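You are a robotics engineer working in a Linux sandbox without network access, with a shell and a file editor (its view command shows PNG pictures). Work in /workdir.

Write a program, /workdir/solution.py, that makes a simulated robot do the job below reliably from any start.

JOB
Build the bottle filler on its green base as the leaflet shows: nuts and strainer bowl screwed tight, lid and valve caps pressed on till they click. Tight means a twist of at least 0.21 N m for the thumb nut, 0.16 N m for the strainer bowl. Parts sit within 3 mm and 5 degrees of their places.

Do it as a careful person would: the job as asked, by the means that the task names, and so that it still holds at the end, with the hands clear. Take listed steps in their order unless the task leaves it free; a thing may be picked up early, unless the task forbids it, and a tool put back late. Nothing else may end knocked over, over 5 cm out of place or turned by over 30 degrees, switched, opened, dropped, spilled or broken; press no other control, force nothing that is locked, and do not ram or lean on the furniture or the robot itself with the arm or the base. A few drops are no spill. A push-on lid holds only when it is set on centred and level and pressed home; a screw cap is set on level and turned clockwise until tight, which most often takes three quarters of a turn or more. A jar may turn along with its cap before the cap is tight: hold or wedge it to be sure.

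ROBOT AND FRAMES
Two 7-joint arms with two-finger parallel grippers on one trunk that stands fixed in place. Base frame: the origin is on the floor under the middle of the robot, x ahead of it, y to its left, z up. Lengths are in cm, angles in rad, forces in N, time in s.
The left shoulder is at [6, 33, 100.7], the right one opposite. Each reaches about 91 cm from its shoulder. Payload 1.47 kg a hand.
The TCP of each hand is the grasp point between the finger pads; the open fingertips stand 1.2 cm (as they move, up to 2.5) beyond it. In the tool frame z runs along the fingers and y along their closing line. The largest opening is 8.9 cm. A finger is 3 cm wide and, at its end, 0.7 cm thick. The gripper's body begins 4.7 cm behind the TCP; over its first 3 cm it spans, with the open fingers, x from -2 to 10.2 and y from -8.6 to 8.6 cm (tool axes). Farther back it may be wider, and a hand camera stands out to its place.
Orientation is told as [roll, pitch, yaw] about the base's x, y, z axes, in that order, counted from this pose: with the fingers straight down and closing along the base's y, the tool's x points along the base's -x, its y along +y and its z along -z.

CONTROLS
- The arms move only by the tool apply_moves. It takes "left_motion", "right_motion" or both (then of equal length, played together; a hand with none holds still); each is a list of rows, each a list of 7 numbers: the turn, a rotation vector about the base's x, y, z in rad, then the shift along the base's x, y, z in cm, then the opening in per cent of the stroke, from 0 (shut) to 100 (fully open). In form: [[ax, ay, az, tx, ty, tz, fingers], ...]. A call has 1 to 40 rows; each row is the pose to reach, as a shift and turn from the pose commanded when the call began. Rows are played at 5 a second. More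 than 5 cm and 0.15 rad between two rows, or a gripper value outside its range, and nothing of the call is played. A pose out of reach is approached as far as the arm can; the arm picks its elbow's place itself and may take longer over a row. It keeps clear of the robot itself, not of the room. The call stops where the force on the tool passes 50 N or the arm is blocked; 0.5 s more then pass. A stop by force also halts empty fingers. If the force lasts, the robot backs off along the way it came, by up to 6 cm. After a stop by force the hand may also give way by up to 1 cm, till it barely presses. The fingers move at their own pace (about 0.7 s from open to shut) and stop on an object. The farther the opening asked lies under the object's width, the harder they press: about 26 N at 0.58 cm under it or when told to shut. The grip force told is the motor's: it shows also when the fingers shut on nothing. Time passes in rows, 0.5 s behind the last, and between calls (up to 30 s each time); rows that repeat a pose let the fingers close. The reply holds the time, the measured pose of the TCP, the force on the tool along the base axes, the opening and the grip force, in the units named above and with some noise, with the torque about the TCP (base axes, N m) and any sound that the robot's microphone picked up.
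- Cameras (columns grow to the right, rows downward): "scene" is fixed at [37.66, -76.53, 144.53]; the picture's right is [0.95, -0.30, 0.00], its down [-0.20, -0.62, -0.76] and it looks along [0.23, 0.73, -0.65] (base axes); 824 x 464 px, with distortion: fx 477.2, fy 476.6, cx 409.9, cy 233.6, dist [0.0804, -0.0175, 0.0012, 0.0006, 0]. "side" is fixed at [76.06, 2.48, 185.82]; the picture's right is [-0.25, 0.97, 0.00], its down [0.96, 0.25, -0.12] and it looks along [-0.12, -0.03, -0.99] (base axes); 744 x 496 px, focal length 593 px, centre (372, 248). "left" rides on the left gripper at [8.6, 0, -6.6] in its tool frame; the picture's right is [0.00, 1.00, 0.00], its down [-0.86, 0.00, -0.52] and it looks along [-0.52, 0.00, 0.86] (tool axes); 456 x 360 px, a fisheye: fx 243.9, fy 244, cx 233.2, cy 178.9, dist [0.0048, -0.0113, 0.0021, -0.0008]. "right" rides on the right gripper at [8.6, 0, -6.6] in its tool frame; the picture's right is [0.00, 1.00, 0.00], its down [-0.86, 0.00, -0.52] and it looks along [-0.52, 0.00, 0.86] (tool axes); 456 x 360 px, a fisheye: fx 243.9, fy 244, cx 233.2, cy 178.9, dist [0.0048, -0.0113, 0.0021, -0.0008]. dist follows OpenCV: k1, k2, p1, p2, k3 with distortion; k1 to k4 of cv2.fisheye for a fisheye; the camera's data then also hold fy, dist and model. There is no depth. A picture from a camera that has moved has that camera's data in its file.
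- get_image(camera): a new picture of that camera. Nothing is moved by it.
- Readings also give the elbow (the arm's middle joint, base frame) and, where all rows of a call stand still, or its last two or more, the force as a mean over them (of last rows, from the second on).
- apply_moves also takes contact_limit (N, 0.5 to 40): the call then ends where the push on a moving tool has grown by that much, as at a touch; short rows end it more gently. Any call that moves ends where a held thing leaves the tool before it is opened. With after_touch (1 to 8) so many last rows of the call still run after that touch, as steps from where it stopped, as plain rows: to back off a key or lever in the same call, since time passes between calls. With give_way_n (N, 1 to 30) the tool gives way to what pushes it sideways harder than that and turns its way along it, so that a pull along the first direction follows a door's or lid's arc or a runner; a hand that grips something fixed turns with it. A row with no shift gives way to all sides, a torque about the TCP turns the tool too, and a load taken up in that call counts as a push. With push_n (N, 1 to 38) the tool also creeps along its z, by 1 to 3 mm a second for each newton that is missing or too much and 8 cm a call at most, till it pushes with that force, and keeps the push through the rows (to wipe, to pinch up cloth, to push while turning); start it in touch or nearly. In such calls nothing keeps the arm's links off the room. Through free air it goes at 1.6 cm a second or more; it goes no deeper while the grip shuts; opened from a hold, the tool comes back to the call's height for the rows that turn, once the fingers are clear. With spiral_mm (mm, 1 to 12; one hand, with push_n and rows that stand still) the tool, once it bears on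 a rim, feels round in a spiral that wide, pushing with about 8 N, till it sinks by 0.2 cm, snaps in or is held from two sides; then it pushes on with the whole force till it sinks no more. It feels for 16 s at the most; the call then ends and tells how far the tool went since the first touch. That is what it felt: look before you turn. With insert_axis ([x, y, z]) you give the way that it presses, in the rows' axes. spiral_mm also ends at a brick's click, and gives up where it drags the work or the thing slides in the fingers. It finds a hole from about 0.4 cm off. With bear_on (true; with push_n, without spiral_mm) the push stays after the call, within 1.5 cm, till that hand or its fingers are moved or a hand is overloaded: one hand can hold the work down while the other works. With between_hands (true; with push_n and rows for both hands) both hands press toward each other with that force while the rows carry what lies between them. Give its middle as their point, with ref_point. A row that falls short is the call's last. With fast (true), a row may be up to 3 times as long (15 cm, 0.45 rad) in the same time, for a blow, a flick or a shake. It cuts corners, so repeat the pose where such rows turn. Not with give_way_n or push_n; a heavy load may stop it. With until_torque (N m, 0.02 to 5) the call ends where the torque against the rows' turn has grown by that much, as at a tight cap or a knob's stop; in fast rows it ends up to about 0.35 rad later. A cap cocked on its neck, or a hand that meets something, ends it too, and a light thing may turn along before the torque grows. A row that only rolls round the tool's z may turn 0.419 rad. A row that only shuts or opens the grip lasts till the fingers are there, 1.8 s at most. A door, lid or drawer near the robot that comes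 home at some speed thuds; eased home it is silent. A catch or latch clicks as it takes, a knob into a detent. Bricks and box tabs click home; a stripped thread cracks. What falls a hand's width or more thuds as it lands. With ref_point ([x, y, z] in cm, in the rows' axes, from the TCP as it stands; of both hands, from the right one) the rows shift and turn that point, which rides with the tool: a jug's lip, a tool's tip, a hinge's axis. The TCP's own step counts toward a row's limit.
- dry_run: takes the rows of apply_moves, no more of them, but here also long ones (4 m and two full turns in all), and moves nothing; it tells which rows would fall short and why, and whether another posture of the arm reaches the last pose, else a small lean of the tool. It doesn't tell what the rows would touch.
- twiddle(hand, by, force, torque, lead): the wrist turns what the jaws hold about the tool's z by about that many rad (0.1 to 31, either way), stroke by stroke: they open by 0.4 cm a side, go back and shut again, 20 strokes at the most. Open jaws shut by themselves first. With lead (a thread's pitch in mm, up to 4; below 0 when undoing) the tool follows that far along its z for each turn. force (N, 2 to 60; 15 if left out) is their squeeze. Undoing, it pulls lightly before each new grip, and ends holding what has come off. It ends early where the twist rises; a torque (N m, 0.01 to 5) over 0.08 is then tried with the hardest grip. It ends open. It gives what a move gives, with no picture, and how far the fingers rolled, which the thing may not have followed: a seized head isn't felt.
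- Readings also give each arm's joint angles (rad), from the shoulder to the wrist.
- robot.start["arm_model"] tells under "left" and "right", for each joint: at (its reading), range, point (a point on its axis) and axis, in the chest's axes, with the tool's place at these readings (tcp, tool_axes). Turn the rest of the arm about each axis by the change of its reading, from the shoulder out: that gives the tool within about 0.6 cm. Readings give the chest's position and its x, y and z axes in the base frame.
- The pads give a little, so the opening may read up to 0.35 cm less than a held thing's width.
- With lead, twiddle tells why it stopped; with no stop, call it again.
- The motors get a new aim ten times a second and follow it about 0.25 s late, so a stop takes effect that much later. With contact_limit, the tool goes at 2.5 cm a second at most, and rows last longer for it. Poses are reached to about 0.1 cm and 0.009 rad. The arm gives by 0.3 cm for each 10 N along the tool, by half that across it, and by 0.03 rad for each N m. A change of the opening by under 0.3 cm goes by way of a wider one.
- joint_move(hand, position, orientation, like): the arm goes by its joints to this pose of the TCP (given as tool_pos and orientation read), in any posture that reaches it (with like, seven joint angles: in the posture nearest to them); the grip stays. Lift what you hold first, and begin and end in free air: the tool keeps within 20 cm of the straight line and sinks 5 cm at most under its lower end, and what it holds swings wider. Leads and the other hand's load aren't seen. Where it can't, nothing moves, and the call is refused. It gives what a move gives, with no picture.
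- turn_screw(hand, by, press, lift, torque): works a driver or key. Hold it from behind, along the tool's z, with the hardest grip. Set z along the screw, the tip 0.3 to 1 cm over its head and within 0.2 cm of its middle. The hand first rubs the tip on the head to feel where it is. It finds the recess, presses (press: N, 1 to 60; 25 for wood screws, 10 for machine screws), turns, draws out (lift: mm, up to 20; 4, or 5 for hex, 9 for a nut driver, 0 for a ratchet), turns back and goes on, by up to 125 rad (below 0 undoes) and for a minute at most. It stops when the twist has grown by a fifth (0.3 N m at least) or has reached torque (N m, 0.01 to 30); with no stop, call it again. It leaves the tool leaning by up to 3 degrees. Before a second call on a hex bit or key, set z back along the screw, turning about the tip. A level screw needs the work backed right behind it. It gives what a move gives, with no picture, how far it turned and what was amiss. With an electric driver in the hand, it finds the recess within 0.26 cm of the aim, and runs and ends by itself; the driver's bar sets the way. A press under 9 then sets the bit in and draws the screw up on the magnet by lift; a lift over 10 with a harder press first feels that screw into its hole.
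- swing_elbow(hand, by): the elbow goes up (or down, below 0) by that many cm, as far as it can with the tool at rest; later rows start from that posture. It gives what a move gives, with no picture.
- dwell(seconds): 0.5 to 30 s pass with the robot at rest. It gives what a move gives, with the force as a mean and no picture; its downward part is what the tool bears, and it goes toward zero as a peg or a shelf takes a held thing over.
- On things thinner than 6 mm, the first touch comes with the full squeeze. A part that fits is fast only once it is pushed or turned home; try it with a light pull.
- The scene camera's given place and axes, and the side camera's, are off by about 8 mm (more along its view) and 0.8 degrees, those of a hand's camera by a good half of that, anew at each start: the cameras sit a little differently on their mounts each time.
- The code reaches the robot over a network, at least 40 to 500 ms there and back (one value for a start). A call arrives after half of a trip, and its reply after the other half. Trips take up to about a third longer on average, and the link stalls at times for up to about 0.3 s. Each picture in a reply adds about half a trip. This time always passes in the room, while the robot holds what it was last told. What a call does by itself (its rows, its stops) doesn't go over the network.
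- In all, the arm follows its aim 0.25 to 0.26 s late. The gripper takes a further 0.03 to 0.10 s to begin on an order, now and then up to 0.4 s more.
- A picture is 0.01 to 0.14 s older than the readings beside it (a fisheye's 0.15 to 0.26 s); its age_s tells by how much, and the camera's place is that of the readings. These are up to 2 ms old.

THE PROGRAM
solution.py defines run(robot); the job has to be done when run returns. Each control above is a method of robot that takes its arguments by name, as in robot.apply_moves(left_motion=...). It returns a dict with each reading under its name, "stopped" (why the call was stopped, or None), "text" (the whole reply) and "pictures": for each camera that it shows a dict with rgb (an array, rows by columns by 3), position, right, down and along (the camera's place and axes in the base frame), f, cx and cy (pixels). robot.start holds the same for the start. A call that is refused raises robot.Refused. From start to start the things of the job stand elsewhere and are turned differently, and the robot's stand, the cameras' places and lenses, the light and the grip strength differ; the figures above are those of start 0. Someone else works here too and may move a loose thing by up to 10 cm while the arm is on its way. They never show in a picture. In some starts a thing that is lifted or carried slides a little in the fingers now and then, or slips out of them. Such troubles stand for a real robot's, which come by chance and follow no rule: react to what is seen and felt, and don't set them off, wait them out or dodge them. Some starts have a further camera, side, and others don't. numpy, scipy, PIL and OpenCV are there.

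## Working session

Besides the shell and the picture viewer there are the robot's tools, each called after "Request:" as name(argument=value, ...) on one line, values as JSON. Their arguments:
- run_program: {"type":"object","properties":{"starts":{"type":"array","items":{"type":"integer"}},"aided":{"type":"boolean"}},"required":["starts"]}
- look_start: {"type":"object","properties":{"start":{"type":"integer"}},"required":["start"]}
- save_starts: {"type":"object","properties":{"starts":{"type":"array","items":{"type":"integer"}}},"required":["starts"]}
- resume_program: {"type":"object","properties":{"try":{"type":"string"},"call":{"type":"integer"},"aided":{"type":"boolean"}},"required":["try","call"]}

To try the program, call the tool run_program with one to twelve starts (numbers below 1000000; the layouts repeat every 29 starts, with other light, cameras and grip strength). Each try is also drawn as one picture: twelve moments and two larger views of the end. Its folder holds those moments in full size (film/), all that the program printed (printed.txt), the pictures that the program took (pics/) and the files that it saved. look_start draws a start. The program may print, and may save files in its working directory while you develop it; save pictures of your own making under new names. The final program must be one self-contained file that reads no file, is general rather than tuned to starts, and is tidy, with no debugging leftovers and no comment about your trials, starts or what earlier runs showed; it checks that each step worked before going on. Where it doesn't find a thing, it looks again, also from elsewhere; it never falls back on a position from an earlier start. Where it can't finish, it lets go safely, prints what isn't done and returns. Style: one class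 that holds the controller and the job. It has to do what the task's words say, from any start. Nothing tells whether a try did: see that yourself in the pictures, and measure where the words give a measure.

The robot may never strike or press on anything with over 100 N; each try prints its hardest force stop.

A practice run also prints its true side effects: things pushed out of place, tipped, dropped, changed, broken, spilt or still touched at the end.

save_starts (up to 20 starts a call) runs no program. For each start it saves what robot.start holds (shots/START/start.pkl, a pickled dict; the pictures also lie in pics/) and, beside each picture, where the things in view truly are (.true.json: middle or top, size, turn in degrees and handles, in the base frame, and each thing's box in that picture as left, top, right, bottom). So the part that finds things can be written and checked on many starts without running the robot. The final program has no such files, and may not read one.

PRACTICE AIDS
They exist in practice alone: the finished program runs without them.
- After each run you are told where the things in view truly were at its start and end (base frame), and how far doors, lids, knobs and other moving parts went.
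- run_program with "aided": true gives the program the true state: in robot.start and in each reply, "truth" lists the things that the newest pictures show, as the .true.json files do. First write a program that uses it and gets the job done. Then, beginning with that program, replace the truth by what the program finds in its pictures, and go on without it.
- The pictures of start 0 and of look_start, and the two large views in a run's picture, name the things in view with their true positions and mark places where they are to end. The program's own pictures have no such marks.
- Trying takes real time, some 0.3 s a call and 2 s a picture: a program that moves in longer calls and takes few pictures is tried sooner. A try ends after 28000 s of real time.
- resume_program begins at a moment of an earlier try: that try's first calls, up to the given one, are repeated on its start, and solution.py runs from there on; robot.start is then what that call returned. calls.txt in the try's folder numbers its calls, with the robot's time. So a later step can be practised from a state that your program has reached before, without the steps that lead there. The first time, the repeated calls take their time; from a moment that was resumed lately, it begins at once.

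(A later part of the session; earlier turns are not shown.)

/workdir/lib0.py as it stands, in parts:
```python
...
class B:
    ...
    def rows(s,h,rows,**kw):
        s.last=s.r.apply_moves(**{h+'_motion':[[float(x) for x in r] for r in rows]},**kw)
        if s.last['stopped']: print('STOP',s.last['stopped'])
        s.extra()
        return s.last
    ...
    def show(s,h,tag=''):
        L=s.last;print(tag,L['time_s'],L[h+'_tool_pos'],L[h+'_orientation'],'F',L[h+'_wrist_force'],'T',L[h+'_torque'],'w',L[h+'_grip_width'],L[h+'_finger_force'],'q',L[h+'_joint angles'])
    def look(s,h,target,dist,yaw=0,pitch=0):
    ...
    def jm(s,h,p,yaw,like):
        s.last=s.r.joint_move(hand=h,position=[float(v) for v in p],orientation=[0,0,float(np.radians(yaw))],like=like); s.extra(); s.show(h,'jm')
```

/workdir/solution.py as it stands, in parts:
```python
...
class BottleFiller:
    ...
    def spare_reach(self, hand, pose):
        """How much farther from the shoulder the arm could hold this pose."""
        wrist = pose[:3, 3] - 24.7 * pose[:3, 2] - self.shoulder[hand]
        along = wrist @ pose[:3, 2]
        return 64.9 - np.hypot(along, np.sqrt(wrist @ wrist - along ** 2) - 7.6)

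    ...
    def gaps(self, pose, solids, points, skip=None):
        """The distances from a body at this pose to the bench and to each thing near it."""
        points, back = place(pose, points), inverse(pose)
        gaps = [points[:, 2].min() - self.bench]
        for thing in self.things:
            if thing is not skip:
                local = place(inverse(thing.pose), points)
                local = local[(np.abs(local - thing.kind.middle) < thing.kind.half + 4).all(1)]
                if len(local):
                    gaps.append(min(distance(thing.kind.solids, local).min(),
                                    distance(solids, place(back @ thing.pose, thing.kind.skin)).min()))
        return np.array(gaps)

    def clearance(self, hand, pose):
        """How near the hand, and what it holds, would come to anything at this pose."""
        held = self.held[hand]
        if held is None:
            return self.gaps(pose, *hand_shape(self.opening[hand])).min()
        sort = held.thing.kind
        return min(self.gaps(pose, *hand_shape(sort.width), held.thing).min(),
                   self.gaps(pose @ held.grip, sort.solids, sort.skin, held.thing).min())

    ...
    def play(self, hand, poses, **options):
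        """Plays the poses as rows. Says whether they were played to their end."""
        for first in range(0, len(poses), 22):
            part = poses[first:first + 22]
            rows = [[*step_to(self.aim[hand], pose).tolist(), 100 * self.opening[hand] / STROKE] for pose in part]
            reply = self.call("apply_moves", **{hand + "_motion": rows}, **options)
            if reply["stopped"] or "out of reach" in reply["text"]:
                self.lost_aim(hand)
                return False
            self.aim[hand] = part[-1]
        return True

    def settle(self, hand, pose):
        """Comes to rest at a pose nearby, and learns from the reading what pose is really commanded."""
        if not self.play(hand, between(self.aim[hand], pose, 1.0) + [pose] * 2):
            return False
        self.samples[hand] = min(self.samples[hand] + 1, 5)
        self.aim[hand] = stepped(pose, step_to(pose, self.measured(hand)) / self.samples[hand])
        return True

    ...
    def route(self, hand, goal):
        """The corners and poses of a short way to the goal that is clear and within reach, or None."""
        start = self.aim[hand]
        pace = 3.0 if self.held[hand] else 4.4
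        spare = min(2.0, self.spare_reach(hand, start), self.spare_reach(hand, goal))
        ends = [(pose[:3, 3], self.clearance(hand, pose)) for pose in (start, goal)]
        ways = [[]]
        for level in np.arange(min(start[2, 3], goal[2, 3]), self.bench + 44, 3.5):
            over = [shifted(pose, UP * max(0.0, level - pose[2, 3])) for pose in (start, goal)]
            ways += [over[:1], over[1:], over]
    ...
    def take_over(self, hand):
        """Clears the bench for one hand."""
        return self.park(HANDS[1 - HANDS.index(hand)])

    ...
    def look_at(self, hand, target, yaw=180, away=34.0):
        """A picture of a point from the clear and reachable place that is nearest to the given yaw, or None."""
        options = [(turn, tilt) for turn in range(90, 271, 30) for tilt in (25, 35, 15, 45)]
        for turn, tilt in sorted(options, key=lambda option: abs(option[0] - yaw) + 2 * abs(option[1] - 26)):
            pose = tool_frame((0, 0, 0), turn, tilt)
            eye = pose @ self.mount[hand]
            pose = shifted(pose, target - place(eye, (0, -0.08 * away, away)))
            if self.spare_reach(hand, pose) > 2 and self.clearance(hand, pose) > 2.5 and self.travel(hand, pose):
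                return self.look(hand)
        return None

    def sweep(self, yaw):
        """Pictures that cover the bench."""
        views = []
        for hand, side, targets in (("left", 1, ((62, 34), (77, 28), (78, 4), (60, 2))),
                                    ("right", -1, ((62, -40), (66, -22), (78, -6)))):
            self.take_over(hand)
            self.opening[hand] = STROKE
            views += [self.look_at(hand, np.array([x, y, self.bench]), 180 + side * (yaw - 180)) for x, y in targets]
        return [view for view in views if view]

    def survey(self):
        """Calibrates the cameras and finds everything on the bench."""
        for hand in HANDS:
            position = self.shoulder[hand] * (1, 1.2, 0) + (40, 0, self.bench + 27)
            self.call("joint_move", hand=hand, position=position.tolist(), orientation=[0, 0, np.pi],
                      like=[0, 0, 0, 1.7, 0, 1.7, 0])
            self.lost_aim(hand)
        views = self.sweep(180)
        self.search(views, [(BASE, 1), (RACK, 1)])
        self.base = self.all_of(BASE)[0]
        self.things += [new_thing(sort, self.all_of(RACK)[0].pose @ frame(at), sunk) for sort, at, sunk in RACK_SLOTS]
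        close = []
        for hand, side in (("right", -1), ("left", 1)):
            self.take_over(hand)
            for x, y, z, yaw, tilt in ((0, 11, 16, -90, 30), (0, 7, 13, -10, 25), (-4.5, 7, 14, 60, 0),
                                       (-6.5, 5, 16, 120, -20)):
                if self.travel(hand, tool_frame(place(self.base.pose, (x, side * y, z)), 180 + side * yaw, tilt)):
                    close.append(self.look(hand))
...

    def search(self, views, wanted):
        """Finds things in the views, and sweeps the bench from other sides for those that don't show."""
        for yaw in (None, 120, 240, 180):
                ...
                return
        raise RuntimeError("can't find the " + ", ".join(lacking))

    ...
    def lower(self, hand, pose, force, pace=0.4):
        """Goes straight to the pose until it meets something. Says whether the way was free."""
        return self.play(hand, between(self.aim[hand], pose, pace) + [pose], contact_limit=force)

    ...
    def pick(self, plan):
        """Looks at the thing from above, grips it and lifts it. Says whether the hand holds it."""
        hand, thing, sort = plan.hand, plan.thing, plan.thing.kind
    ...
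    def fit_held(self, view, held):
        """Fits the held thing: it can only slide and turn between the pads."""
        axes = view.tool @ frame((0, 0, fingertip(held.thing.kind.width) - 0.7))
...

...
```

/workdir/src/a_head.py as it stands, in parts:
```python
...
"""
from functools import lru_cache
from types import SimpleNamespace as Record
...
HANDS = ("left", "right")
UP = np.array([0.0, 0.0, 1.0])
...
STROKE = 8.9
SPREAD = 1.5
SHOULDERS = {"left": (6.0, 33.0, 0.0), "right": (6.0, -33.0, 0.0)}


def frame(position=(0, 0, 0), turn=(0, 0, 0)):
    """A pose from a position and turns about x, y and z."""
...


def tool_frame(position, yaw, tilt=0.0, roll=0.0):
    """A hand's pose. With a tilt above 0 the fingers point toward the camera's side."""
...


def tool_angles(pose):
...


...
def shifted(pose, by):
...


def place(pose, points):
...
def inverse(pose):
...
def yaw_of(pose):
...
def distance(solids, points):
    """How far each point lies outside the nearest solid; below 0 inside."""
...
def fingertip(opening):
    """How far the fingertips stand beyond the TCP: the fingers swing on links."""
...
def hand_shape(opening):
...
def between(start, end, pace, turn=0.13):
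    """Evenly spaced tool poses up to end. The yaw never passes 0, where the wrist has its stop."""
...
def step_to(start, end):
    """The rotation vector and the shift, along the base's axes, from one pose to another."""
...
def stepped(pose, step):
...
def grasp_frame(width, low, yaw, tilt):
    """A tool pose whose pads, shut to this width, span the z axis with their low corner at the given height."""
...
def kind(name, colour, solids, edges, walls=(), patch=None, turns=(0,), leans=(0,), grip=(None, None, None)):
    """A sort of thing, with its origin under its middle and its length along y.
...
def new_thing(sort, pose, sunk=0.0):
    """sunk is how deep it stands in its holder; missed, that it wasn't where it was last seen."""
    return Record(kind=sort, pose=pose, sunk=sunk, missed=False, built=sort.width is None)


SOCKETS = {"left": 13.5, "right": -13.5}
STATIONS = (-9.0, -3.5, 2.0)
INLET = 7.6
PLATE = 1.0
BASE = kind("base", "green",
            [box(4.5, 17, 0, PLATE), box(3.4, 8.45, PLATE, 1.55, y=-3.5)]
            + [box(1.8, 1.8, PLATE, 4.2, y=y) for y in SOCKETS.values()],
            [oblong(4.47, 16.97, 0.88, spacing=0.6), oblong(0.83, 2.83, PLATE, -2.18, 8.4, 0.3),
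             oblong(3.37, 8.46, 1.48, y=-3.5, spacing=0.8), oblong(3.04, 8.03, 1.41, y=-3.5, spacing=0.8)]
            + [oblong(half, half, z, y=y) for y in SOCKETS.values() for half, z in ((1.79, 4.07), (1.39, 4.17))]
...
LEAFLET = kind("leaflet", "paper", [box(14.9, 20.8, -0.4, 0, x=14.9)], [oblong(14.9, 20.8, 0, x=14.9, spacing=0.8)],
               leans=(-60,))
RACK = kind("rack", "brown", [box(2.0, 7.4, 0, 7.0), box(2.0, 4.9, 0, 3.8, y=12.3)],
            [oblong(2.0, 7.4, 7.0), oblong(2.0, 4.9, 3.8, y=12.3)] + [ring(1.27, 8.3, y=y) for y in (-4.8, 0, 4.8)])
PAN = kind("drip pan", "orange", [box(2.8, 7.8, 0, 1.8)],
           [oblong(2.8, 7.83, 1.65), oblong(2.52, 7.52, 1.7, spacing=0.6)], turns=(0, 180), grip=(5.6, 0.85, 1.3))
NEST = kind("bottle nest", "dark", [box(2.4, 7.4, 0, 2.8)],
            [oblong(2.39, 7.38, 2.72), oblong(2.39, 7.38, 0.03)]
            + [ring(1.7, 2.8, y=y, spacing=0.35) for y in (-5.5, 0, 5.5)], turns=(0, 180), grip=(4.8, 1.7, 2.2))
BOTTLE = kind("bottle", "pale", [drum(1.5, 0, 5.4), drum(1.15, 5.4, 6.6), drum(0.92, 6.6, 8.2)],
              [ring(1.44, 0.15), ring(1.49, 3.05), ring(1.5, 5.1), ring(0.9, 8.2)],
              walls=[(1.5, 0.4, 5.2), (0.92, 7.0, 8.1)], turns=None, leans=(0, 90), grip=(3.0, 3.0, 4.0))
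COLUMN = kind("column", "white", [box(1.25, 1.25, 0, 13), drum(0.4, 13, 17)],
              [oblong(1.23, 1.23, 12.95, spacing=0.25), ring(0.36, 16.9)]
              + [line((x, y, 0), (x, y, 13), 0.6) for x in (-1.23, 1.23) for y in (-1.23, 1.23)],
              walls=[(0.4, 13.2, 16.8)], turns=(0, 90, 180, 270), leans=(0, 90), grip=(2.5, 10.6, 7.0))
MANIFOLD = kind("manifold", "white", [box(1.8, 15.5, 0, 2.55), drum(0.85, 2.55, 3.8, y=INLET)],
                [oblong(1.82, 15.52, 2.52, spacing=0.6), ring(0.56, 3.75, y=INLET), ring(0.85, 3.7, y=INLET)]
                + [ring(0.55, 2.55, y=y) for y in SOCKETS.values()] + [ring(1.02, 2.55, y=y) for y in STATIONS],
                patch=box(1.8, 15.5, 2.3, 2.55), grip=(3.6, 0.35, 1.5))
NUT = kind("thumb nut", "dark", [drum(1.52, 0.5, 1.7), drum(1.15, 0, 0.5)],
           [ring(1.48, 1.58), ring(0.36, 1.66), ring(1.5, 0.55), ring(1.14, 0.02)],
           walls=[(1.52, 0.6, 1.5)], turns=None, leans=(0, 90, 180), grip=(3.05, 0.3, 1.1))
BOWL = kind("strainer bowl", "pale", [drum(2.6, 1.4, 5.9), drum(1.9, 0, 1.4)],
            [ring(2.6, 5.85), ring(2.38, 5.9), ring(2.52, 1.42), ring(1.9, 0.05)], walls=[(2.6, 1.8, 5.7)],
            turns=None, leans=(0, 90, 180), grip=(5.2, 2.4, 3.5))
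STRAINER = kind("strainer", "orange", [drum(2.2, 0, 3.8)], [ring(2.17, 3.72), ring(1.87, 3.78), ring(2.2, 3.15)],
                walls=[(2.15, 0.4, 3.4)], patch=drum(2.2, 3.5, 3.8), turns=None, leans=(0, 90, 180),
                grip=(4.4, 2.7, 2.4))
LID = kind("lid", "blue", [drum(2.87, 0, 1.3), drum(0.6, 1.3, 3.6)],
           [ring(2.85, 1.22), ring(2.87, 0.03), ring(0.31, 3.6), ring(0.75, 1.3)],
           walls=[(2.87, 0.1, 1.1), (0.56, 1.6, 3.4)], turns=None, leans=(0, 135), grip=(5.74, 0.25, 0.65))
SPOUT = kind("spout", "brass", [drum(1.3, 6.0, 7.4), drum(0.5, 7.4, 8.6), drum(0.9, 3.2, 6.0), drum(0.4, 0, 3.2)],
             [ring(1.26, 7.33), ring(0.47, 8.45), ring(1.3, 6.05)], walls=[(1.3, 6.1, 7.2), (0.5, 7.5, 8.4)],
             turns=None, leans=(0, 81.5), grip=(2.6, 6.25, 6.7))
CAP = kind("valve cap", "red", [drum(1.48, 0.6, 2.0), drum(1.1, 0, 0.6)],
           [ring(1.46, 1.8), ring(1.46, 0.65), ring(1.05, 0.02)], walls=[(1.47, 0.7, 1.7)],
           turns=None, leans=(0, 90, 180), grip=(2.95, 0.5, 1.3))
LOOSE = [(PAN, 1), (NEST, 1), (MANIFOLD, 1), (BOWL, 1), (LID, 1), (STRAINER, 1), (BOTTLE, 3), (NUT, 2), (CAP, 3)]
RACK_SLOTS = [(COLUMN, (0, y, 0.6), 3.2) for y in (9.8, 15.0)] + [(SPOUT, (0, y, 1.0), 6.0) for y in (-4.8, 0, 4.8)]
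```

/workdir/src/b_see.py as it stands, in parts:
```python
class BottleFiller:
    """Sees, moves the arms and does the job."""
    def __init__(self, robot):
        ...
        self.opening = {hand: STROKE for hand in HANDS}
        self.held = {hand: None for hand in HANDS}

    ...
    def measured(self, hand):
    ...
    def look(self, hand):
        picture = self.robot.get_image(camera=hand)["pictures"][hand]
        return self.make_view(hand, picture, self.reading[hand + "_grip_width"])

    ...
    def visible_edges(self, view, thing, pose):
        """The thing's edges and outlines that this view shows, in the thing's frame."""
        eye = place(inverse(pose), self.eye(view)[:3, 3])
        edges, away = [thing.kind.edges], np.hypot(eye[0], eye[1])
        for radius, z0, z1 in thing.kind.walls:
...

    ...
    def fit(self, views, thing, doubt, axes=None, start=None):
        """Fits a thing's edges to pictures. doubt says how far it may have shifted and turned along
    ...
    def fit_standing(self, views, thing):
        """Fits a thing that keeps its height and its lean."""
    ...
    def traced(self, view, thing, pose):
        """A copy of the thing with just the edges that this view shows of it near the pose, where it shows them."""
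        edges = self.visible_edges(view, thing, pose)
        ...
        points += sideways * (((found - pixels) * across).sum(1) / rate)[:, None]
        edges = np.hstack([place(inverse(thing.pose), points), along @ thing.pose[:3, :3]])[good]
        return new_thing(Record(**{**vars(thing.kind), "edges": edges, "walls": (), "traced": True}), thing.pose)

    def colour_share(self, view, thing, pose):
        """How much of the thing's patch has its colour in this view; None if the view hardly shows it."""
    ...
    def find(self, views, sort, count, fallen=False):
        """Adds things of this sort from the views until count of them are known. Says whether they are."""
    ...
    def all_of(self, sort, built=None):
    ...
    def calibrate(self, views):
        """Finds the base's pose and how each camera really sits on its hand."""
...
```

View /workdir/v/a.png

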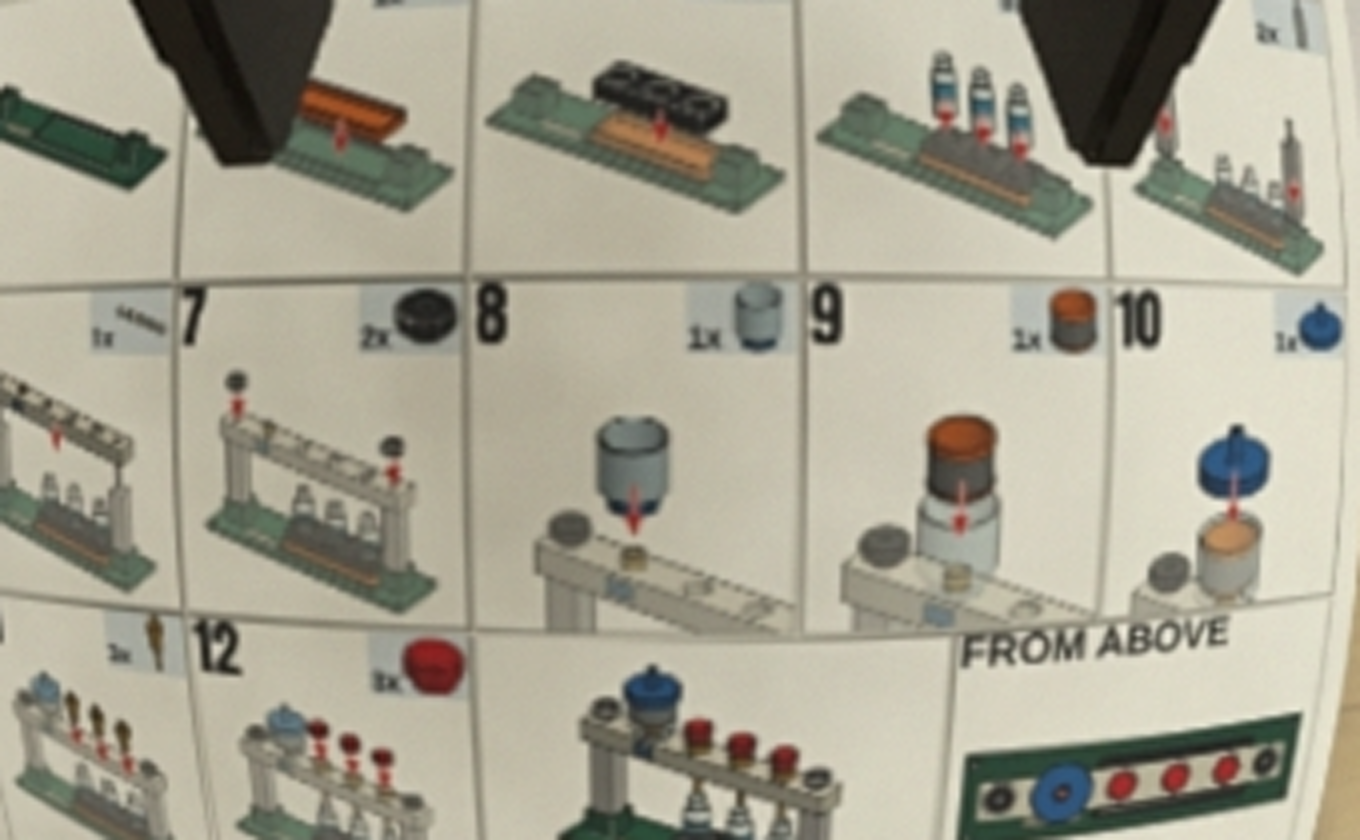

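```bash
cd /workdir; cp -r src /tmp/src_old; python3 - <<'E'
import re
p='src/a_head.py'; s=open(p).read()
s=s.replace('''    """sunk is how deep it stands in its holder; missed, that it wasn't where it was last seen."""
    return Record(kind=sort, pose=pose, sunk=sunk, missed=False, built=sort.width is None)''','''    """sunk is how deep it stands in its holder; missed, that it wasn't where it was last seen;
    trace, its edges as the camera saw them when it was gripped."""
    return Record(kind=sort, pose=pose, sunk=sunk, missed=False, built=sort.width is None, trace=None)''')
s=s.replace('from functools import lru_cache','from functools import lru_cache, partial')
open(p,'w').write(s)
p='src/b_see.py'; s=open(p).read()
s=s.replace('''        eye = place(inverse(pose), self.eye(view)[:3, 3])
        edges, away''','''        if thing.trace is not None:
            return thing.trace
        eye = place(inverse(pose), self.eye(view)[:3, 3])
        edges, away''')
s=s.replace('''        """A copy of the thing with just the edges that this view shows of it near the pose, where it shows them."""''','''        """The edges that this view shows of the thing near the pose, just where it shows them."""''')
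s=s.replace('''        edges = np.hstack([place(inverse(thing.pose), points), along @ thing.pose[:3, :3]])[good]
        return new_thing(Record(**{**vars(thing.kind), "edges": edges, "walls": (), "traced": True}), thing.pose)''','''        return np.hstack([place(inverse(thing.pose), points), along @ thing.pose[:3, :3]])[good]''')
s=s.replace('''        self.held = {hand: None for hand in HANDS}''','''        self.held = None''')
open(p,'w').write(s)
E
cat > src/c_move.py <<'E'

    # ---------------------------------------------------------------- reach and clearance

    def spare_reach(self, hand, pose):
        """How much farther from the shoulder the arm could hold this pose."""
        wrist = pose[:3, 3] - 24.7 * pose[:3, 2] - self.shoulder[hand]
        along = wrist @ pose[:3, 2]
        return 64.9 - np.hypot(along, np.sqrt(wrist @ wrist - along ** 2) - 7.6)

    def within_reach(self, hand, pose, spare):
        inward = (self.shoulder[hand] - pose[:3, 3]) * (1, 1, 0)
        inward /= np.linalg.norm(inward)
        for _ in range(4):
            lack = spare - self.spare_reach(hand, pose)
            if lack <= 0:
                break
            pose = shifted(pose, inward * lack)
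        return pose

    def gaps(self, pose, solids, points, skip=None):
        """The distances from a body at this pose to the bench and to each thing near it."""
        points, back = place(pose, points), inverse(pose)
        low, high = points.min(0) - 4, points.max(0) + 4
        gaps = [points[:, 2].min() - self.bench]
        for thing in self.things:
            middle, half = place(thing.pose, thing.kind.middle), np.abs(thing.pose[:3, :3]) @ thing.kind.half
            if thing is skip or (middle + half < low).any() or (middle - half > high).any():
                continue
            local = place(inverse(thing.pose), points)
            local = local[(np.abs(local - thing.kind.middle) < thing.kind.half + 4).all(1)]
            if len(local):
                gaps.append(min(distance(thing.kind.solids, local).min(),
                                distance(solids, place(back @ thing.pose, thing.kind.skin)).min()))
        return np.array(gaps)

    def clearance(self, hand, pose):
        """How near the hand, and what it holds, would come to anything at this pose."""
        if self.held is None:
            return self.gaps(pose, *hand_shape(self.opening[hand])).min()
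        thing = self.held.thing
        return min(self.gaps(pose, *hand_shape(thing.kind.width), thing).min(),
                   self.gaps(pose @ self.held.grip, thing.kind.solids, thing.kind.skin, thing).min())

    # ---------------------------------------------------------------- moving

    def call(self, control, **arguments):
        """Calls the robot and keeps track of what the hand holds."""
        self.reading = getattr(self.robot, control)(**arguments)
        if self.held:
            hand, thing = self.held.hand, self.held.thing
            thing.pose = self.measured(hand) @ self.held.grip
            if "left the tool" in self.reading["text"] or self.reading[hand + "_grip_width"] < self.held.width - 0.5:
                self.lose_held()
        return self.reading

    def lose_held(self):
        thing, self.held = self.held.thing, None
        print("The", thing.kind.name, "slipped out of the fingers.")
        self.note("slipped", thing)
        thing.pose = frame((*thing.pose[:2, 3], self.bench - thing.kind.height), (0, 0, yaw_of(thing.pose)))
        thing.missed, thing.trace = True, None

    def lose_aim(self, hand):
        self.aim[hand], self.samples[hand] = self.measured(hand), 1

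    def play(self, hand, poses, **options):
        """Plays the poses as rows. Says whether they were played to their end."""
        for first in range(0, len(poses), 22):
            part = poses[first:first + 22]
            rows = [[*step_to(self.aim[hand], pose).tolist(), 100 * self.opening[hand] / STROKE] for pose in part]
            reply = self.call("apply_moves", **{hand + "_motion": rows}, **options)
            if reply["stopped"] or "out of reach" in reply["text"]:
                self.lose_aim(hand)
                return False
            self.aim[hand] = part[-1]
        return True

    def settle(self, hand, pose):
        """Comes to rest at a pose nearby, and learns from the reading what pose is really commanded."""
        if not self.play(hand, between(self.aim[hand], pose, 1.0) + [pose]):
            return False
        self.samples[hand] = min(self.samples[hand] + 1, 5)
        self.aim[hand] = stepped(pose, step_to(pose, self.measured(hand)) / self.samples[hand])
        return True

    def grip(self, hand, opening):
        self.opening[hand] = round(float(np.clip(opening, 0, STROKE)), 2)
        self.play(hand, [self.aim[hand]] * 2)

    def lower(self, hand, pose, force, pace=0.4):
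        """Goes straight to the pose until it meets something. Says whether the way was free."""
        return self.play(hand, between(self.aim[hand], pose, pace) + [pose], contact_limit=force)

    def rise(self, hand, by):
        """Goes straight up, as far as the arm reaches."""
        while by > 0.3 and self.spare_reach(hand, shifted(self.aim[hand], UP * by)) < 0.3:
            by -= 0.2
        goal = shifted(self.aim[hand], UP * by)
        return self.play(hand, between(self.aim[hand], goal, 1.2) + [goal])

    def ways(self, hand, start, goal, spare):
        """Ways to the goal, as lists of corners, the cheapest first. Height costs more than a detour."""
        ways = [[]]
        for level in np.arange(min(start[2, 3], goal[2, 3]), self.bench + 44, 3.0):
            over = [shifted(pose, UP * max(0.0, level - pose[2, 3])) for pose in (start, goal)]
            ways += [over[:1], over[1:], over]
            for aside in ((-6, 0, 0), (-11, 0, 0), (-20, 0, 0), (6, 0, 0), (0, 7, 0), (0, -7, 0)):
                near = [shifted(pose, aside) for pose in over]
                ways += [[over[0], near[0], over[1]], [over[0], near[1], over[1]], [over[0], *near, over[1]],
                         [near[0], over[1]], near]
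        ways = [[start] + [self.within_reach(hand, pose, spare) for pose in way] + [goal] for way in ways]

        def cost(way):
            corners = np.array([pose[:3, 3] for pose in way])
            over_edge = self.held is not None and corners[:, 0].min() < min(start[0, 3], goal[0, 3], FRONT + 5)
            return (np.linalg.norm(np.diff(corners, axis=0), axis=1).sum() + corners[:, 2].max() + 0.5 * len(way)
                    + 100 * over_edge + 1000 * (corners[1:, 0].min() < 38))

        return sorted(ways, key=cost)

    def route(self, hand, goal):
        """The poses along a short way to the goal that is clear and within reach, or None."""
        start, known = self.aim[hand], {}
        spare = min(2.0, self.spare_reach(hand, start), self.spare_reach(hand, goal))
        ends = [(pose[:3, 3], self.clearance(hand, pose)) for pose in (start, goal)]

        def is_clear(pose, margin):
            needed = min([margin] + [gap - 0.25 + 0.25 * np.linalg.norm(pose[:3, 3] - at) for at, gap in ends])
            return self.clearance(hand, pose) > needed

        def leg_is_clear(a, b, margin):
            key = a.tobytes(), b.tobytes(), margin
            if key not in known:
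                poses = between(a, b, 1.5, 0.07)
                known[key] = all(is_clear(self.within_reach(hand, poses[index], spare), margin)
                                 for index in self.random.permutation(len(poses)))
            return known[key]

        ways = self.ways(hand, start, goal, spare)
        for margin in (2.0, 1.0):
            for way in ways:
                legs = [(a, b) for a, b in zip(way, way[1:]) if not np.allclose(a, b)]
                if all(leg_is_clear(a, b, margin) for a, b in legs):
                    path = [start]
                    for a, b in legs:
                        for pose in between(a, b, 3.0 if self.held else 4.4):
                            path += between(path[-1], self.within_reach(hand, pose, spare), 4.8, 0.148)
                        path.append(path[-1])
                    return path[1:]
        return None

    def travel(self, hand, goal):
        path = self.route(hand, goal)
        return path is not None and self.play(hand, path) and self.settle(hand, goal)

    def rest_pose(self, hand):
        return tool_frame(self.shoulder[hand] * (1, 1.2, 0) + (40, 0, self.bench + 27), 180)

    def park(self, hand):
        goal = self.rest_pose(hand)
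        for _ in range(3):
            if np.linalg.norm(goal[:3, 3] - self.aim[hand][:3, 3]) < 3 or self.travel(hand, goal):
                return
            self.rise(hand, 3.0)
        raise RuntimeError(f"the {hand} hand can't get clear")

    def take_over(self, hand):
        """Clears the bench for one hand."""
        self.park(HANDS[1 - HANDS.index(hand)])

    # ---------------------------------------------------------------- looking about

    def look_at(self, hand, target, yaw=180, away=34.0):
        """A picture of a point from the clear and reachable place that is nearest to the given yaw, or None."""
        options = [(turn, tilt) for turn in range(90, 271, 30) for tilt in (25, 35, 15, 45)]
        for turn, tilt in sorted(options, key=lambda option: abs(option[0] - yaw) + 2 * abs(option[1] - 26)):
            pose = tool_frame((0, 0, 0), turn, tilt)
            eye = pose @ self.mount[hand]
            pose = shifted(pose, target - place(eye, (0, -0.08 * away, away)))
            if self.spare_reach(hand, pose) > 2 and self.clearance(hand, pose) > 2.5 and self.travel(hand, pose):
                return self.look(hand)
        return None

    def sweep(self, yaw):
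        """Pictures that cover the bench."""
        views = []
        for hand, side, targets in (("left", 1, ((62, 34), (77, 28), (78, 4), (60, 2))),
                                    ("right", -1, ((62, -40), (66, -22), (78, -6)))):
            self.take_over(hand)
            self.opening[hand] = STROKE
            views += [self.look_at(hand, np.array([x, y, self.bench]), 180 + side * (yaw - 180)) for x, y in targets]
        return [view for view in views if view]

    def search(self, views, wanted, fallen=False):
        """Finds things in the views, and sweeps the bench from other sides for those that don't show."""
        for yaw in (None, 120, 240, 180):
            if yaw:
                views[:] = self.sweep(yaw)
            lacking = [sort.name for sort, count in wanted if not self.find(views, sort, count, fallen)]
            if not lacking:
                return
        raise RuntimeError("can't find the " + ", ".join(lacking))

    def fill_rack(self):
        rack = self.all_of(RACK)[0]
        self.things += [new_thing(sort, rack.pose @ frame(at), sunk) for sort, at, sunk in RACK_SLOTS]

    def survey(self):
        """Calibrates the cameras and finds everything on the bench."""
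        for hand in HANDS:
            self.call("joint_move", hand=hand, position=self.rest_pose(hand)[:3, 3].tolist(),
                      orientation=[0, 0, np.pi], like=[0, 0, 0, 1.7, 0, 1.7, 0])
            self.lose_aim(hand)
        views = self.sweep(180)
        self.search(views, [(BASE, 1), (RACK, 1)])
        self.base = self.all_of(BASE)[0]
        self.fill_rack()
        close = []
        for hand, side in (("right", -1), ("left", 1)):
            self.take_over(hand)
            for x, y, z, yaw, tilt in ((0, 11, 16, -90, 30), (0, 7, 13, -10, 25), (-4.5, 7, 14, 60, 0),
                                       (-6.5, 5, 16, 120, -20)):
                if self.travel(hand, tool_frame(place(self.base.pose, (x, side * y, z)), 180 + side * yaw, tilt)):
                    close.append(self.look(hand))
        self.calibrate(close)
        self.things = [self.base]
        self.search(views, [(LEAFLET, 1), (RACK, 1)])
        self.fill_rack()
        self.search(views, LOOSE)

    def take_stock(self, view):
        """Marks the loose things whose colour this view doesn't show where they were."""
        for thing in self.things:
            if not thing.built and not thing.missed:
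                share = self.colour_share(view, thing, thing.pose)
                if share is not None and share < 0.2:
                    self.note("missed", thing, share)
                    thing.missed = True

    def is_there(self, views, thing):
        """Measures a thing near where it was, and says whether the views bear it out."""
        result = self.fit_standing(views, thing)
        shares = [self.colour_share(view, thing, result.pose) for view in views]
        self.note("is there", thing, result, shares)
        if result.agree < 0.45 or max((share for share in shares if share is not None), default=1.0) < 0.4:
            return False
        thing.pose = result.pose
        return True

    def find_missed(self):
        """Looks for the things that aren't where they were: round about, then over the whole bench."""
        while any(thing.missed for thing in self.things):
            thing = next(thing for thing in self.things if thing.missed)
            target = np.array([max(thing.pose[0, 3], FRONT + 6), thing.pose[1, 3], self.bench])
            hand = "left" if target[1] > 0 else "right"
            self.take_over(hand)
            self.opening[hand] = STROKE
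            views = [view for view in (self.look_at(hand, target, yaw, 30.0) for yaw in (120, 180, 240)) if view]
            for view in views:
                self.take_stock(view)
            for other in self.things:
                if other.missed and other.pose[2, 3] > self.bench - 0.5 and self.is_there(views, other):
                    other.missed = False
            if thing.missed:
                known = sum(not other.missed for other in self.all_of(thing.kind))
                self.search(views, [(thing.kind, known + 1)], fallen=True)
            self.note("found", thing)
E
cat > src/d_job.py <<'E'

    # ---------------------------------------------------------------- choosing grasps

    def stance_cost(self, hand, thing, pose, grasp, depth):
        """How awkward it is for the open hand to stand round the thing at this pose and to rise from there."""
        tool, before = pose @ grasp, thing.pose
        yaw, rise = tool_angles(tool)[0], max(depth + 0.8, self.headroom(thing, pose, tool))
        spare = min(self.spare_reach(hand, shifted(tool, UP * up)) for up in (0, depth + 0.8))
        if abs(yaw - 180) > 130 or spare < 0.5:
            return np.inf
        spare = min(spare, self.spare_reach(hand, shifted(tool, UP * rise)))
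        cost = 0.5 * max(0.0, 3 - spare) ** 2 + abs(yaw - 180) / 300
        thing.pose = pose
        for share in (0, 0.35, 0.7, 1):
            gaps = self.gaps(shifted(tool, UP * rise * share), *hand_shape(thing.kind.width + SPREAD))
            cost += (np.maximum(0, 1.8 - gaps) ** 2).sum() / (1 + 3 * share) if gaps.min() > 0.1 else np.inf
            if np.isinf(cost):
                break
        thing.pose = before
        return cost

    @staticmethod
    def headroom(thing, pose, tool):
        """How far the open hand has to rise until its fingertips are clear of the thing's top."""
        tips = place(tool, hand_shape(thing.kind.width + SPREAD)[1])[:, 2].min()
        return place(pose, thing.kind.skin)[:, 2].max() - tips + 1.0

    def plan(self, thing, seat):
        """The cheapest grasp that can both take a standing thing and put it in the seat, or None."""
        sort, best = thing.kind, None
        yaws = np.arange(0, 360, 10) if sort.turns is None else np.unique((90 + np.array(sort.turns + (180,))) % 360)
        turn = (yaws[None] - yaws[:, None]) % 360
        for tilt in seat.tilts:
            grasps = [grasp_frame(sort.width, sort.hold_above, yaw, tilt) for yaw in yaws]
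            for hand in seat.hands:
                if best and best.cost < (tilt / 16) ** 2 + 4:
                    return best
                take = np.array([self.stance_cost(hand, thing, thing.pose, grasp, thing.sunk) for grasp in grasps])
                if np.isinf(take.min()):
                    continue
                put = np.array([self.stance_cost(hand, thing, seat.pose, grasp, seat.depth) for grasp in grasps])
                cost = take[:, None] + put + np.minimum(turn, 360 - turn) / 300 + (tilt / 16) ** 2
                if sort.turns is not None:
                    cost[~np.isin(turn, sort.turns)] = np.inf
                i, k = np.unravel_index(cost.argmin(), cost.shape)
                if cost[i, k] < (best.cost if best else np.inf):
                    best = Record(thing=thing, hand=hand, grasp=grasps[i], seat=seat, cost=cost[i, k],
                                  turn=frame(turn=(0, 0, turn[i, k])))
        return best

    def free_spots(self, thing, hand):
        """Places on the bench with room for the thing and for that hand straight above, the best first."""
        spots = []
        for x in np.arange(FRONT + 6, FRONT + 16, 3.0):
            for y in np.arange(-52, 48, 2.5):
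                pose = frame((x, y, self.bench))
                room = min(self.gaps(pose, thing.kind.solids, thing.kind.skin + 0.0, thing)[1:], default=5.0)
                spare = self.spare_reach(hand, tool_frame((x, y, self.bench + 8), 180))
                if room > 3.5 and (x < 62 or abs(y) > 24):
                    away = np.linalg.norm(pose[:2, 3] - thing.pose[:2, 3])
                    spots.append((away + 30 * max(0.0, 5 - room) + 100 * (spare < 4), pose))
        return [pose for _, pose in sorted(spots, key=lambda spot: spot[0])]

    # ---------------------------------------------------------------- taking and putting

    def pick(self, plan):
        """Looks at the thing from above, grips it and lifts it. Says whether the hand holds it."""
        hand, thing, sort = plan.hand, plan.thing, plan.thing.kind
        expected = thing.pose
        above = UP * max(3.0, self.headroom(thing, expected, expected @ plan.grasp))
        self.take_over(hand)
        self.opening[hand] = round(sort.width + SPREAD, 2)
        if not self.travel(hand, self.within_reach(hand, shifted(expected @ plan.grasp, above), 0.5)):
            return False
        view = self.look(hand)
        self.take_stock(view)
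        thing.missed = thing.missed or not self.is_there([view], thing)
        self.note("pick", hand, thing, self.aim[hand])
        if any(other.missed for other in self.things) or np.abs(step_to(expected, thing.pose)[3:]).max() > 1.0:
            return False
        pose = thing.pose @ plan.grasp
        if not (self.settle(hand, self.within_reach(hand, shifted(pose, above), 0.3)) and self.lower(hand, pose, 8, 0.5)):
            self.rise(hand, above[2])
            return False
        self.settle(hand, pose)
        self.grip(hand, sort.width - 0.9)
        width = self.reading[hand + "_grip_width"]
        if abs(width - sort.width + 0.1) > 0.35:
            self.note("bad width", width)
            self.grip(hand, sort.width + SPREAD)
            self.rise(hand, above[2])
            return False
        view = self.look(hand)
        grip = inverse(view.tool) @ thing.pose
        grip[1, 3] -= place(grip, place(plan.grasp, (0, 0, fingertip(sort.width) - 0.7)) * (0, 0, 1))[1]
        grip[:3, :3] = plan.grasp[:3, :3].T
        thing.pose = view.tool @ grip
        self.held = Record(thing=thing, hand=hand, grip=grip, width=width)
        seen = self.fit_held(view)
        self.note("gripped", width, thing, self.fit_standing([view], thing), seen)
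        thing.trace = self.traced(view, thing, seen.pose)
        self.rise(hand, thing.sunk + 1.5)
        thing.sunk = 0.0
        return self.held is not None

    def fit_held(self, view):
        """Fits the held thing: it can only slide and turn between the pads."""
        thing = self.held.thing
        axes = view.tool @ frame((0, 0, fingertip(thing.kind.width) - 0.7))
        return self.fit([view], thing, np.array([0.2, 0.02, 0.25, 0, 0.04, 0]), axes, view.tool @ self.held.grip)

    def check_grip(self):
        """Measures how the thing sits in the fingers now, and returns the picture."""
        held = self.held
        view = self.look(held.hand)
        result = self.fit_held(view)
        grip = inverse(view.tool) @ result.pose
        slide = step_to(held.grip, grip)
        self.note("held", held.thing, self.reading[held.hand + "_grip_width"], slide * (57, 57, 57, 1, 1, 1), result)
        if result.agree > 0.4 and (np.linalg.norm(slide[3:]) > 0.2 or np.linalg.norm(slide[:3]) > 0.04):
            held.grip = grip
            held.thing.pose = result.pose
        return view

    def height_over(self, goal):
        return place(self.held.thing.pose, (0, 0, 0))[2] - goal[2, 3]

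    def put(self, plan):
        """Carries the held thing to its seat and sets it in, feeling for the way if it meets a rim."""
        hand, seat = plan.hand, plan.seat
        goal = seat.pose @ plan.turn
        above = shifted(goal, UP * (seat.depth + 0.8))
        if not self.travel(hand, above @ inverse(self.held.grip)):
            return False
        for _ in range(3):
            view = self.check_grip()
            for support in seat.supports:
                self.note("support", support, self.fit([view], support, np.array([0.1, 0.1, 0, 0, 0, 0])))
            if not self.settle(hand, above @ inverse(self.held.grip)):
                return False
            self.lower(hand, shifted(goal, UP * -0.6) @ inverse(self.held.grip), 5, 0.2)
            if self.held is None:
                return False
            self.note("down", self.held.thing, step_to(goal, self.held.thing.pose) * (57, 57, 57, 1, 1, 1), self.reading[hand + "_wrist_force"])
            if self.height_over(goal) > seat.slack:
                self.check_grip()
                self.play(hand, [self.aim[hand]] * 2, push_n=8, spiral_mm=5, insert_axis=[0, 0, -1])
                self.lose_aim(hand)
                if self.held is None:
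                    return False
                self.note("felt", self.held.thing, step_to(goal, self.held.thing.pose) * (57, 57, 57, 1, 1, 1), self.reading[hand + "_wrist_force"])
            self.check_grip()
            if self.height_over(goal) <= seat.slack:
                return True
            if not self.rise(hand, seat.depth + 0.8 - self.height_over(goal)):
                return False
        return False

    def let_go(self, plan):
        """Opens the hand, lifts it clear and checks by a picture that the thing stands in its seat."""
        hand, thing, seat = plan.hand, plan.thing, plan.seat
        self.held, thing.trace = None, None
        thing.pose = shifted(seat.pose, (thing.pose[:3, 3] - seat.pose[:3, 3]) * (1, 1, 0))
        self.grip(hand, thing.kind.width + SPREAD)
        self.rise(hand, max(3.0, self.headroom(thing, thing.pose, self.aim[hand])))
        self.settle(hand, self.aim[hand])
        view = self.look(hand)
        turning = 0.01 * (thing.kind.turns is not None)
        result = self.fit([view], thing, np.array([0.12, 0.12, 0, 0, 0, turning]))
        self.note("placed", thing, seat.pose, result, self.fit([view], thing, np.array([0.2, 0.2, 0.2, 0.02, 0.02, turning])))
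        thing.pose = frame((thing.pose[:3, 3] + result.pose[:3, 3] + seat.pose[:3, 3]) / 3, (0, 0, yaw_of(seat.pose)))
        thing.sunk = seat.depth
        return True

    def carry_out(self, plan, finish=None):
        """Moves a thing as planned. Says whether it then stands in its seat."""
        self.note("plan", plan.hand, plan.thing, plan.grasp, yaw_of(plan.turn), plan.cost)
        if not self.pick(plan):
            return False
        if not self.put(plan):
            if self.held:
                raise RuntimeError("can't set the " + plan.thing.kind.name + " in its place")
            return False
        self.checkpoint(plan=plan)
        if finish:
            finish(plan)
        return self.let_go(plan)

    def set_aside(self, thing, hand):
        """Puts a thing at the front of the bench, if possible where that hand can take it from straight above."""
        for _ in range(4):
            self.find_missed()
            plans = (self.plan(thing, new_seat(spot)) for spot in self.spread_out(self.free_spots(thing, hand)))
            plan = next(filter(None, plans), None)
            if plan and self.carry_out(plan):
                return
        raise RuntimeError("can't bring the " + thing.kind.name + " within reach")

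    @staticmethod
    def spread_out(spots):
        chosen = []
        for spot in spots:
            if all(np.linalg.norm(spot[:2, 3] - other[:2, 3]) > 7 for other in chosen):
                chosen.append(spot)
        return chosen

    def install(self, sort, seat, finish=None):
        """Takes a loose thing of this sort and builds it in."""
        for _ in range(6):
            self.find_missed()
            loose = self.all_of(sort, built=False)
            plan = min(filter(None, (self.plan(thing, seat) for thing in loose)), key=lambda plan: plan.cost, default=None)
            if plan is None:
                nearest = min(loose, key=lambda thing: np.linalg.norm(thing.pose[:3, 3] - seat.pose[:3, 3]))
                self.set_aside(nearest, seat.hands[0])
            elif self.carry_out(plan, finish):
                plan.thing.built = True
                return
        raise RuntimeError("can't fit the " + sort.name)

    # ---------------------------------------------------------------- fastening

    def screw_tight(self, torque, plan):
        hand, held = plan.hand, self.held
        self.held = None
        for _ in range(3):
            reply = self.call("twiddle", hand=hand, by=12, force=20, torque=torque, lead=2.0)
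            self.note("twiddle", self.measured(hand), reply[hand + "_torque"], reply[hand + "_wrist_force"], reply[hand + "_grip_width"])
            self.look(hand)
            if "twist" in reply["text"]:
                break
        self.lose_aim(hand)

    def press_home(self, plan):
        hand = plan.hand
        self.lower(hand, shifted(self.aim[hand], -1.8 * UP), 30, 0.1)
        self.note("pressed", self.held.thing, step_to(plan.seat.pose, self.held.thing.pose)[3:], self.reading[hand + "_wrist_force"])
        self.check_grip()

    # ---------------------------------------------------------------- the job

    def built_at(self, sort, y):
        """The built thing of this sort that is nearest to this place along the base."""
        at = place(self.base.pose, (0, y, 0))
        return min(self.all_of(sort, built=True), key=lambda thing: np.linalg.norm(thing.pose[:2, 3] - at[:2]))

    def add(self, sort, holder, y, offset, z, depth, finish=None, **options):
        """Builds a part in at this place along the base: at an offset and a height on its holder."""
        support = self.built_at(holder, y)
        self.install(sort, new_seat(support.pose @ frame((0, offset, z)), depth, [support], **options), finish)

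    def fetch_nuts(self):
        """Brings the nuts to the front while the way over the base is still open."""
        for nut, hand in zip(sorted(self.all_of(NUT), key=lambda nut: -nut.pose[1, 3]), HANDS):
            self.set_aside(nut, hand)

    def add_manifold(self):
        columns = [self.built_at(COLUMN, y) for y in SOCKETS.values()]
        left, right = (place(column.pose, (0, 0, 13)) for column in columns)
        yaw = np.degrees(np.arctan2(right[0] - left[0], left[1] - right[1]))
        self.install(MANIFOLD, new_seat(frame((left + right) / 2, (0, 0, yaw)), 4.0, columns))

    def steps(self):
        """The job in the leaflet's order: what is to be done, and how."""
        middle = STATIONS[1]
        yield "survey", self.survey
        yield "drip pan", partial(self.add, PAN, BASE, middle, middle, PLATE, 0.55, slack=0.3)
        yield "bottle nest", partial(self.add, NEST, PAN, middle, 0, 0.4, 1.4)
        for y in STATIONS:
            yield "bottle", partial(self.add, BOTTLE, NEST, y, y - middle, 0.4, 2.4)
        yield "fetching the nuts", self.fetch_nuts
        for y in SOCKETS.values():
            yield "column", partial(self.add, COLUMN, BASE, y, y, PLATE, 3.2)
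        yield "manifold", self.add_manifold
        for hand, y in SOCKETS.items():
            yield "thumb nut", partial(self.add, NUT, COLUMN, y, 0, 15.55, 1.45, partial(self.screw_tight, 0.3),
                                       hands=[hand], tilts=[0], slack=1.6)
        yield "strainer bowl", partial(self.add, BOWL, MANIFOLD, INLET, INLET, 2.55, 1.25,
                                       partial(self.screw_tight, 0.24), hands=["left"], tilts=[0], slack=1.4)
        yield "strainer", partial(self.add, STRAINER, BOWL, INLET, 0, 3.0, 2.9, slack=1.0)
        yield "lid", partial(self.add, LID, BOWL, INLET, 0, 4.9, 1.2, self.press_home, slack=1.5)
        for y in STATIONS[::-1]:
            yield "spout", partial(self.add, SPOUT, MANIFOLD, y, y, 2.55 - 6.0, 6.0)
        for y in STATIONS[::-1]:
            yield "valve cap", partial(self.add, CAP, SPOUT, y, 0, 7.4, 1.2, self.press_home, slack=1.4)

    def build(self):
        for _, step in list(self.steps())[self.done:]:
            step()
            self.done += 1
            self.checkpoint()
        for hand in HANDS:
            self.park(hand)

    def work(self):
        self.build()


def run(robot):
    BottleFiller(robot).work()
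E
python3 - <<'E'
p='/workdir/src/a_head.py'; s=open(p).read()
s=s.replace('''SOCKETS = {"left"''','''def new_seat(pose, depth=0.0, supports=(), hands=HANDS, tilts=range(0, 51, 5), slack=0.5):
    """Where a thing is to stand. depth is how far it goes in, and slack how high it may stop and still be in."""
    return Record(pose=pose, depth=depth, supports=supports, hands=hands, tilts=tilts, slack=slack)


SOCKETS = {"left"''',1)
s=s.replace("SPREAD = 1.5\n","SPREAD = 1.5\nFRONT = 50.5\n")
open(p,'w').write(s)
E
python3 -c "
import json,glob
print(open(glob.glob('/workdir/shots/3/pics/*side.true.json')[0]).read()[:900])"; cat runs/010_start1/calls.txt | tail -12 | cut -c1-250
```

```text
{"time_s": 0.0, "things": [{"name": "drip pan", "centre": [56.6, 33.3, 74.9], "size": [15.6, 5.6, 1.8], "yaw": -90.0, "tilt": 0, "foot_top_z": [74.0, 75.8], "box": [195, 209, 266, 266]}, {"name": "bottle nest", "centre": [66.1, 31.0, 75.4], "size": [14.8, 4.8, 2.8], "yaw": -88.0, "tilt": 0, "foot_top_z": [74.0, 76.8], "box": [223, 179, 299, 231]}, {"name": "sample bottle", "centre": [71.2, 42.9, 78.1], "size": [3.0, 3.0, 8.2], "yaw": -98.0, "tilt": 0, "foot_top_z": [74.0, 82.2], "box": [215, 141, 235, 171]}, {"name": "sample bottle", "centre": [76.7, 31.8, 78.1], "size": [3.0, 3.0, 8.2], "yaw": -59.0, "tilt": 0, "foot_top_z": [74.0, 82.2], "box": [274, 143, 292, 172]}, {"name": "sample bottle", "centre": [73.3, 21.6, 78.1], "size": [3.0, 3.0, 8.2], "yaw": -77.0, "tilt": 0, "foot_top_z": [74.0, 82.2], "box": [308, 177, 325, 205]}, {"name": "filler column", "centre": [73.0, -22.5, 83.1], "
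111 196.5 s apply_moves
112 196.6 s get_image
113 205.8 s apply_moves
114 207.0 s apply_moves
115 207.1 s get_image
116 208.6 s apply_moves
117 212.8 s apply_moves
118 214.1 s apply_moves
119 215.8 s apply_moves
120 215.9 s get_image
121 217.4 s apply_moves
122 220.2 s apply_moves
```

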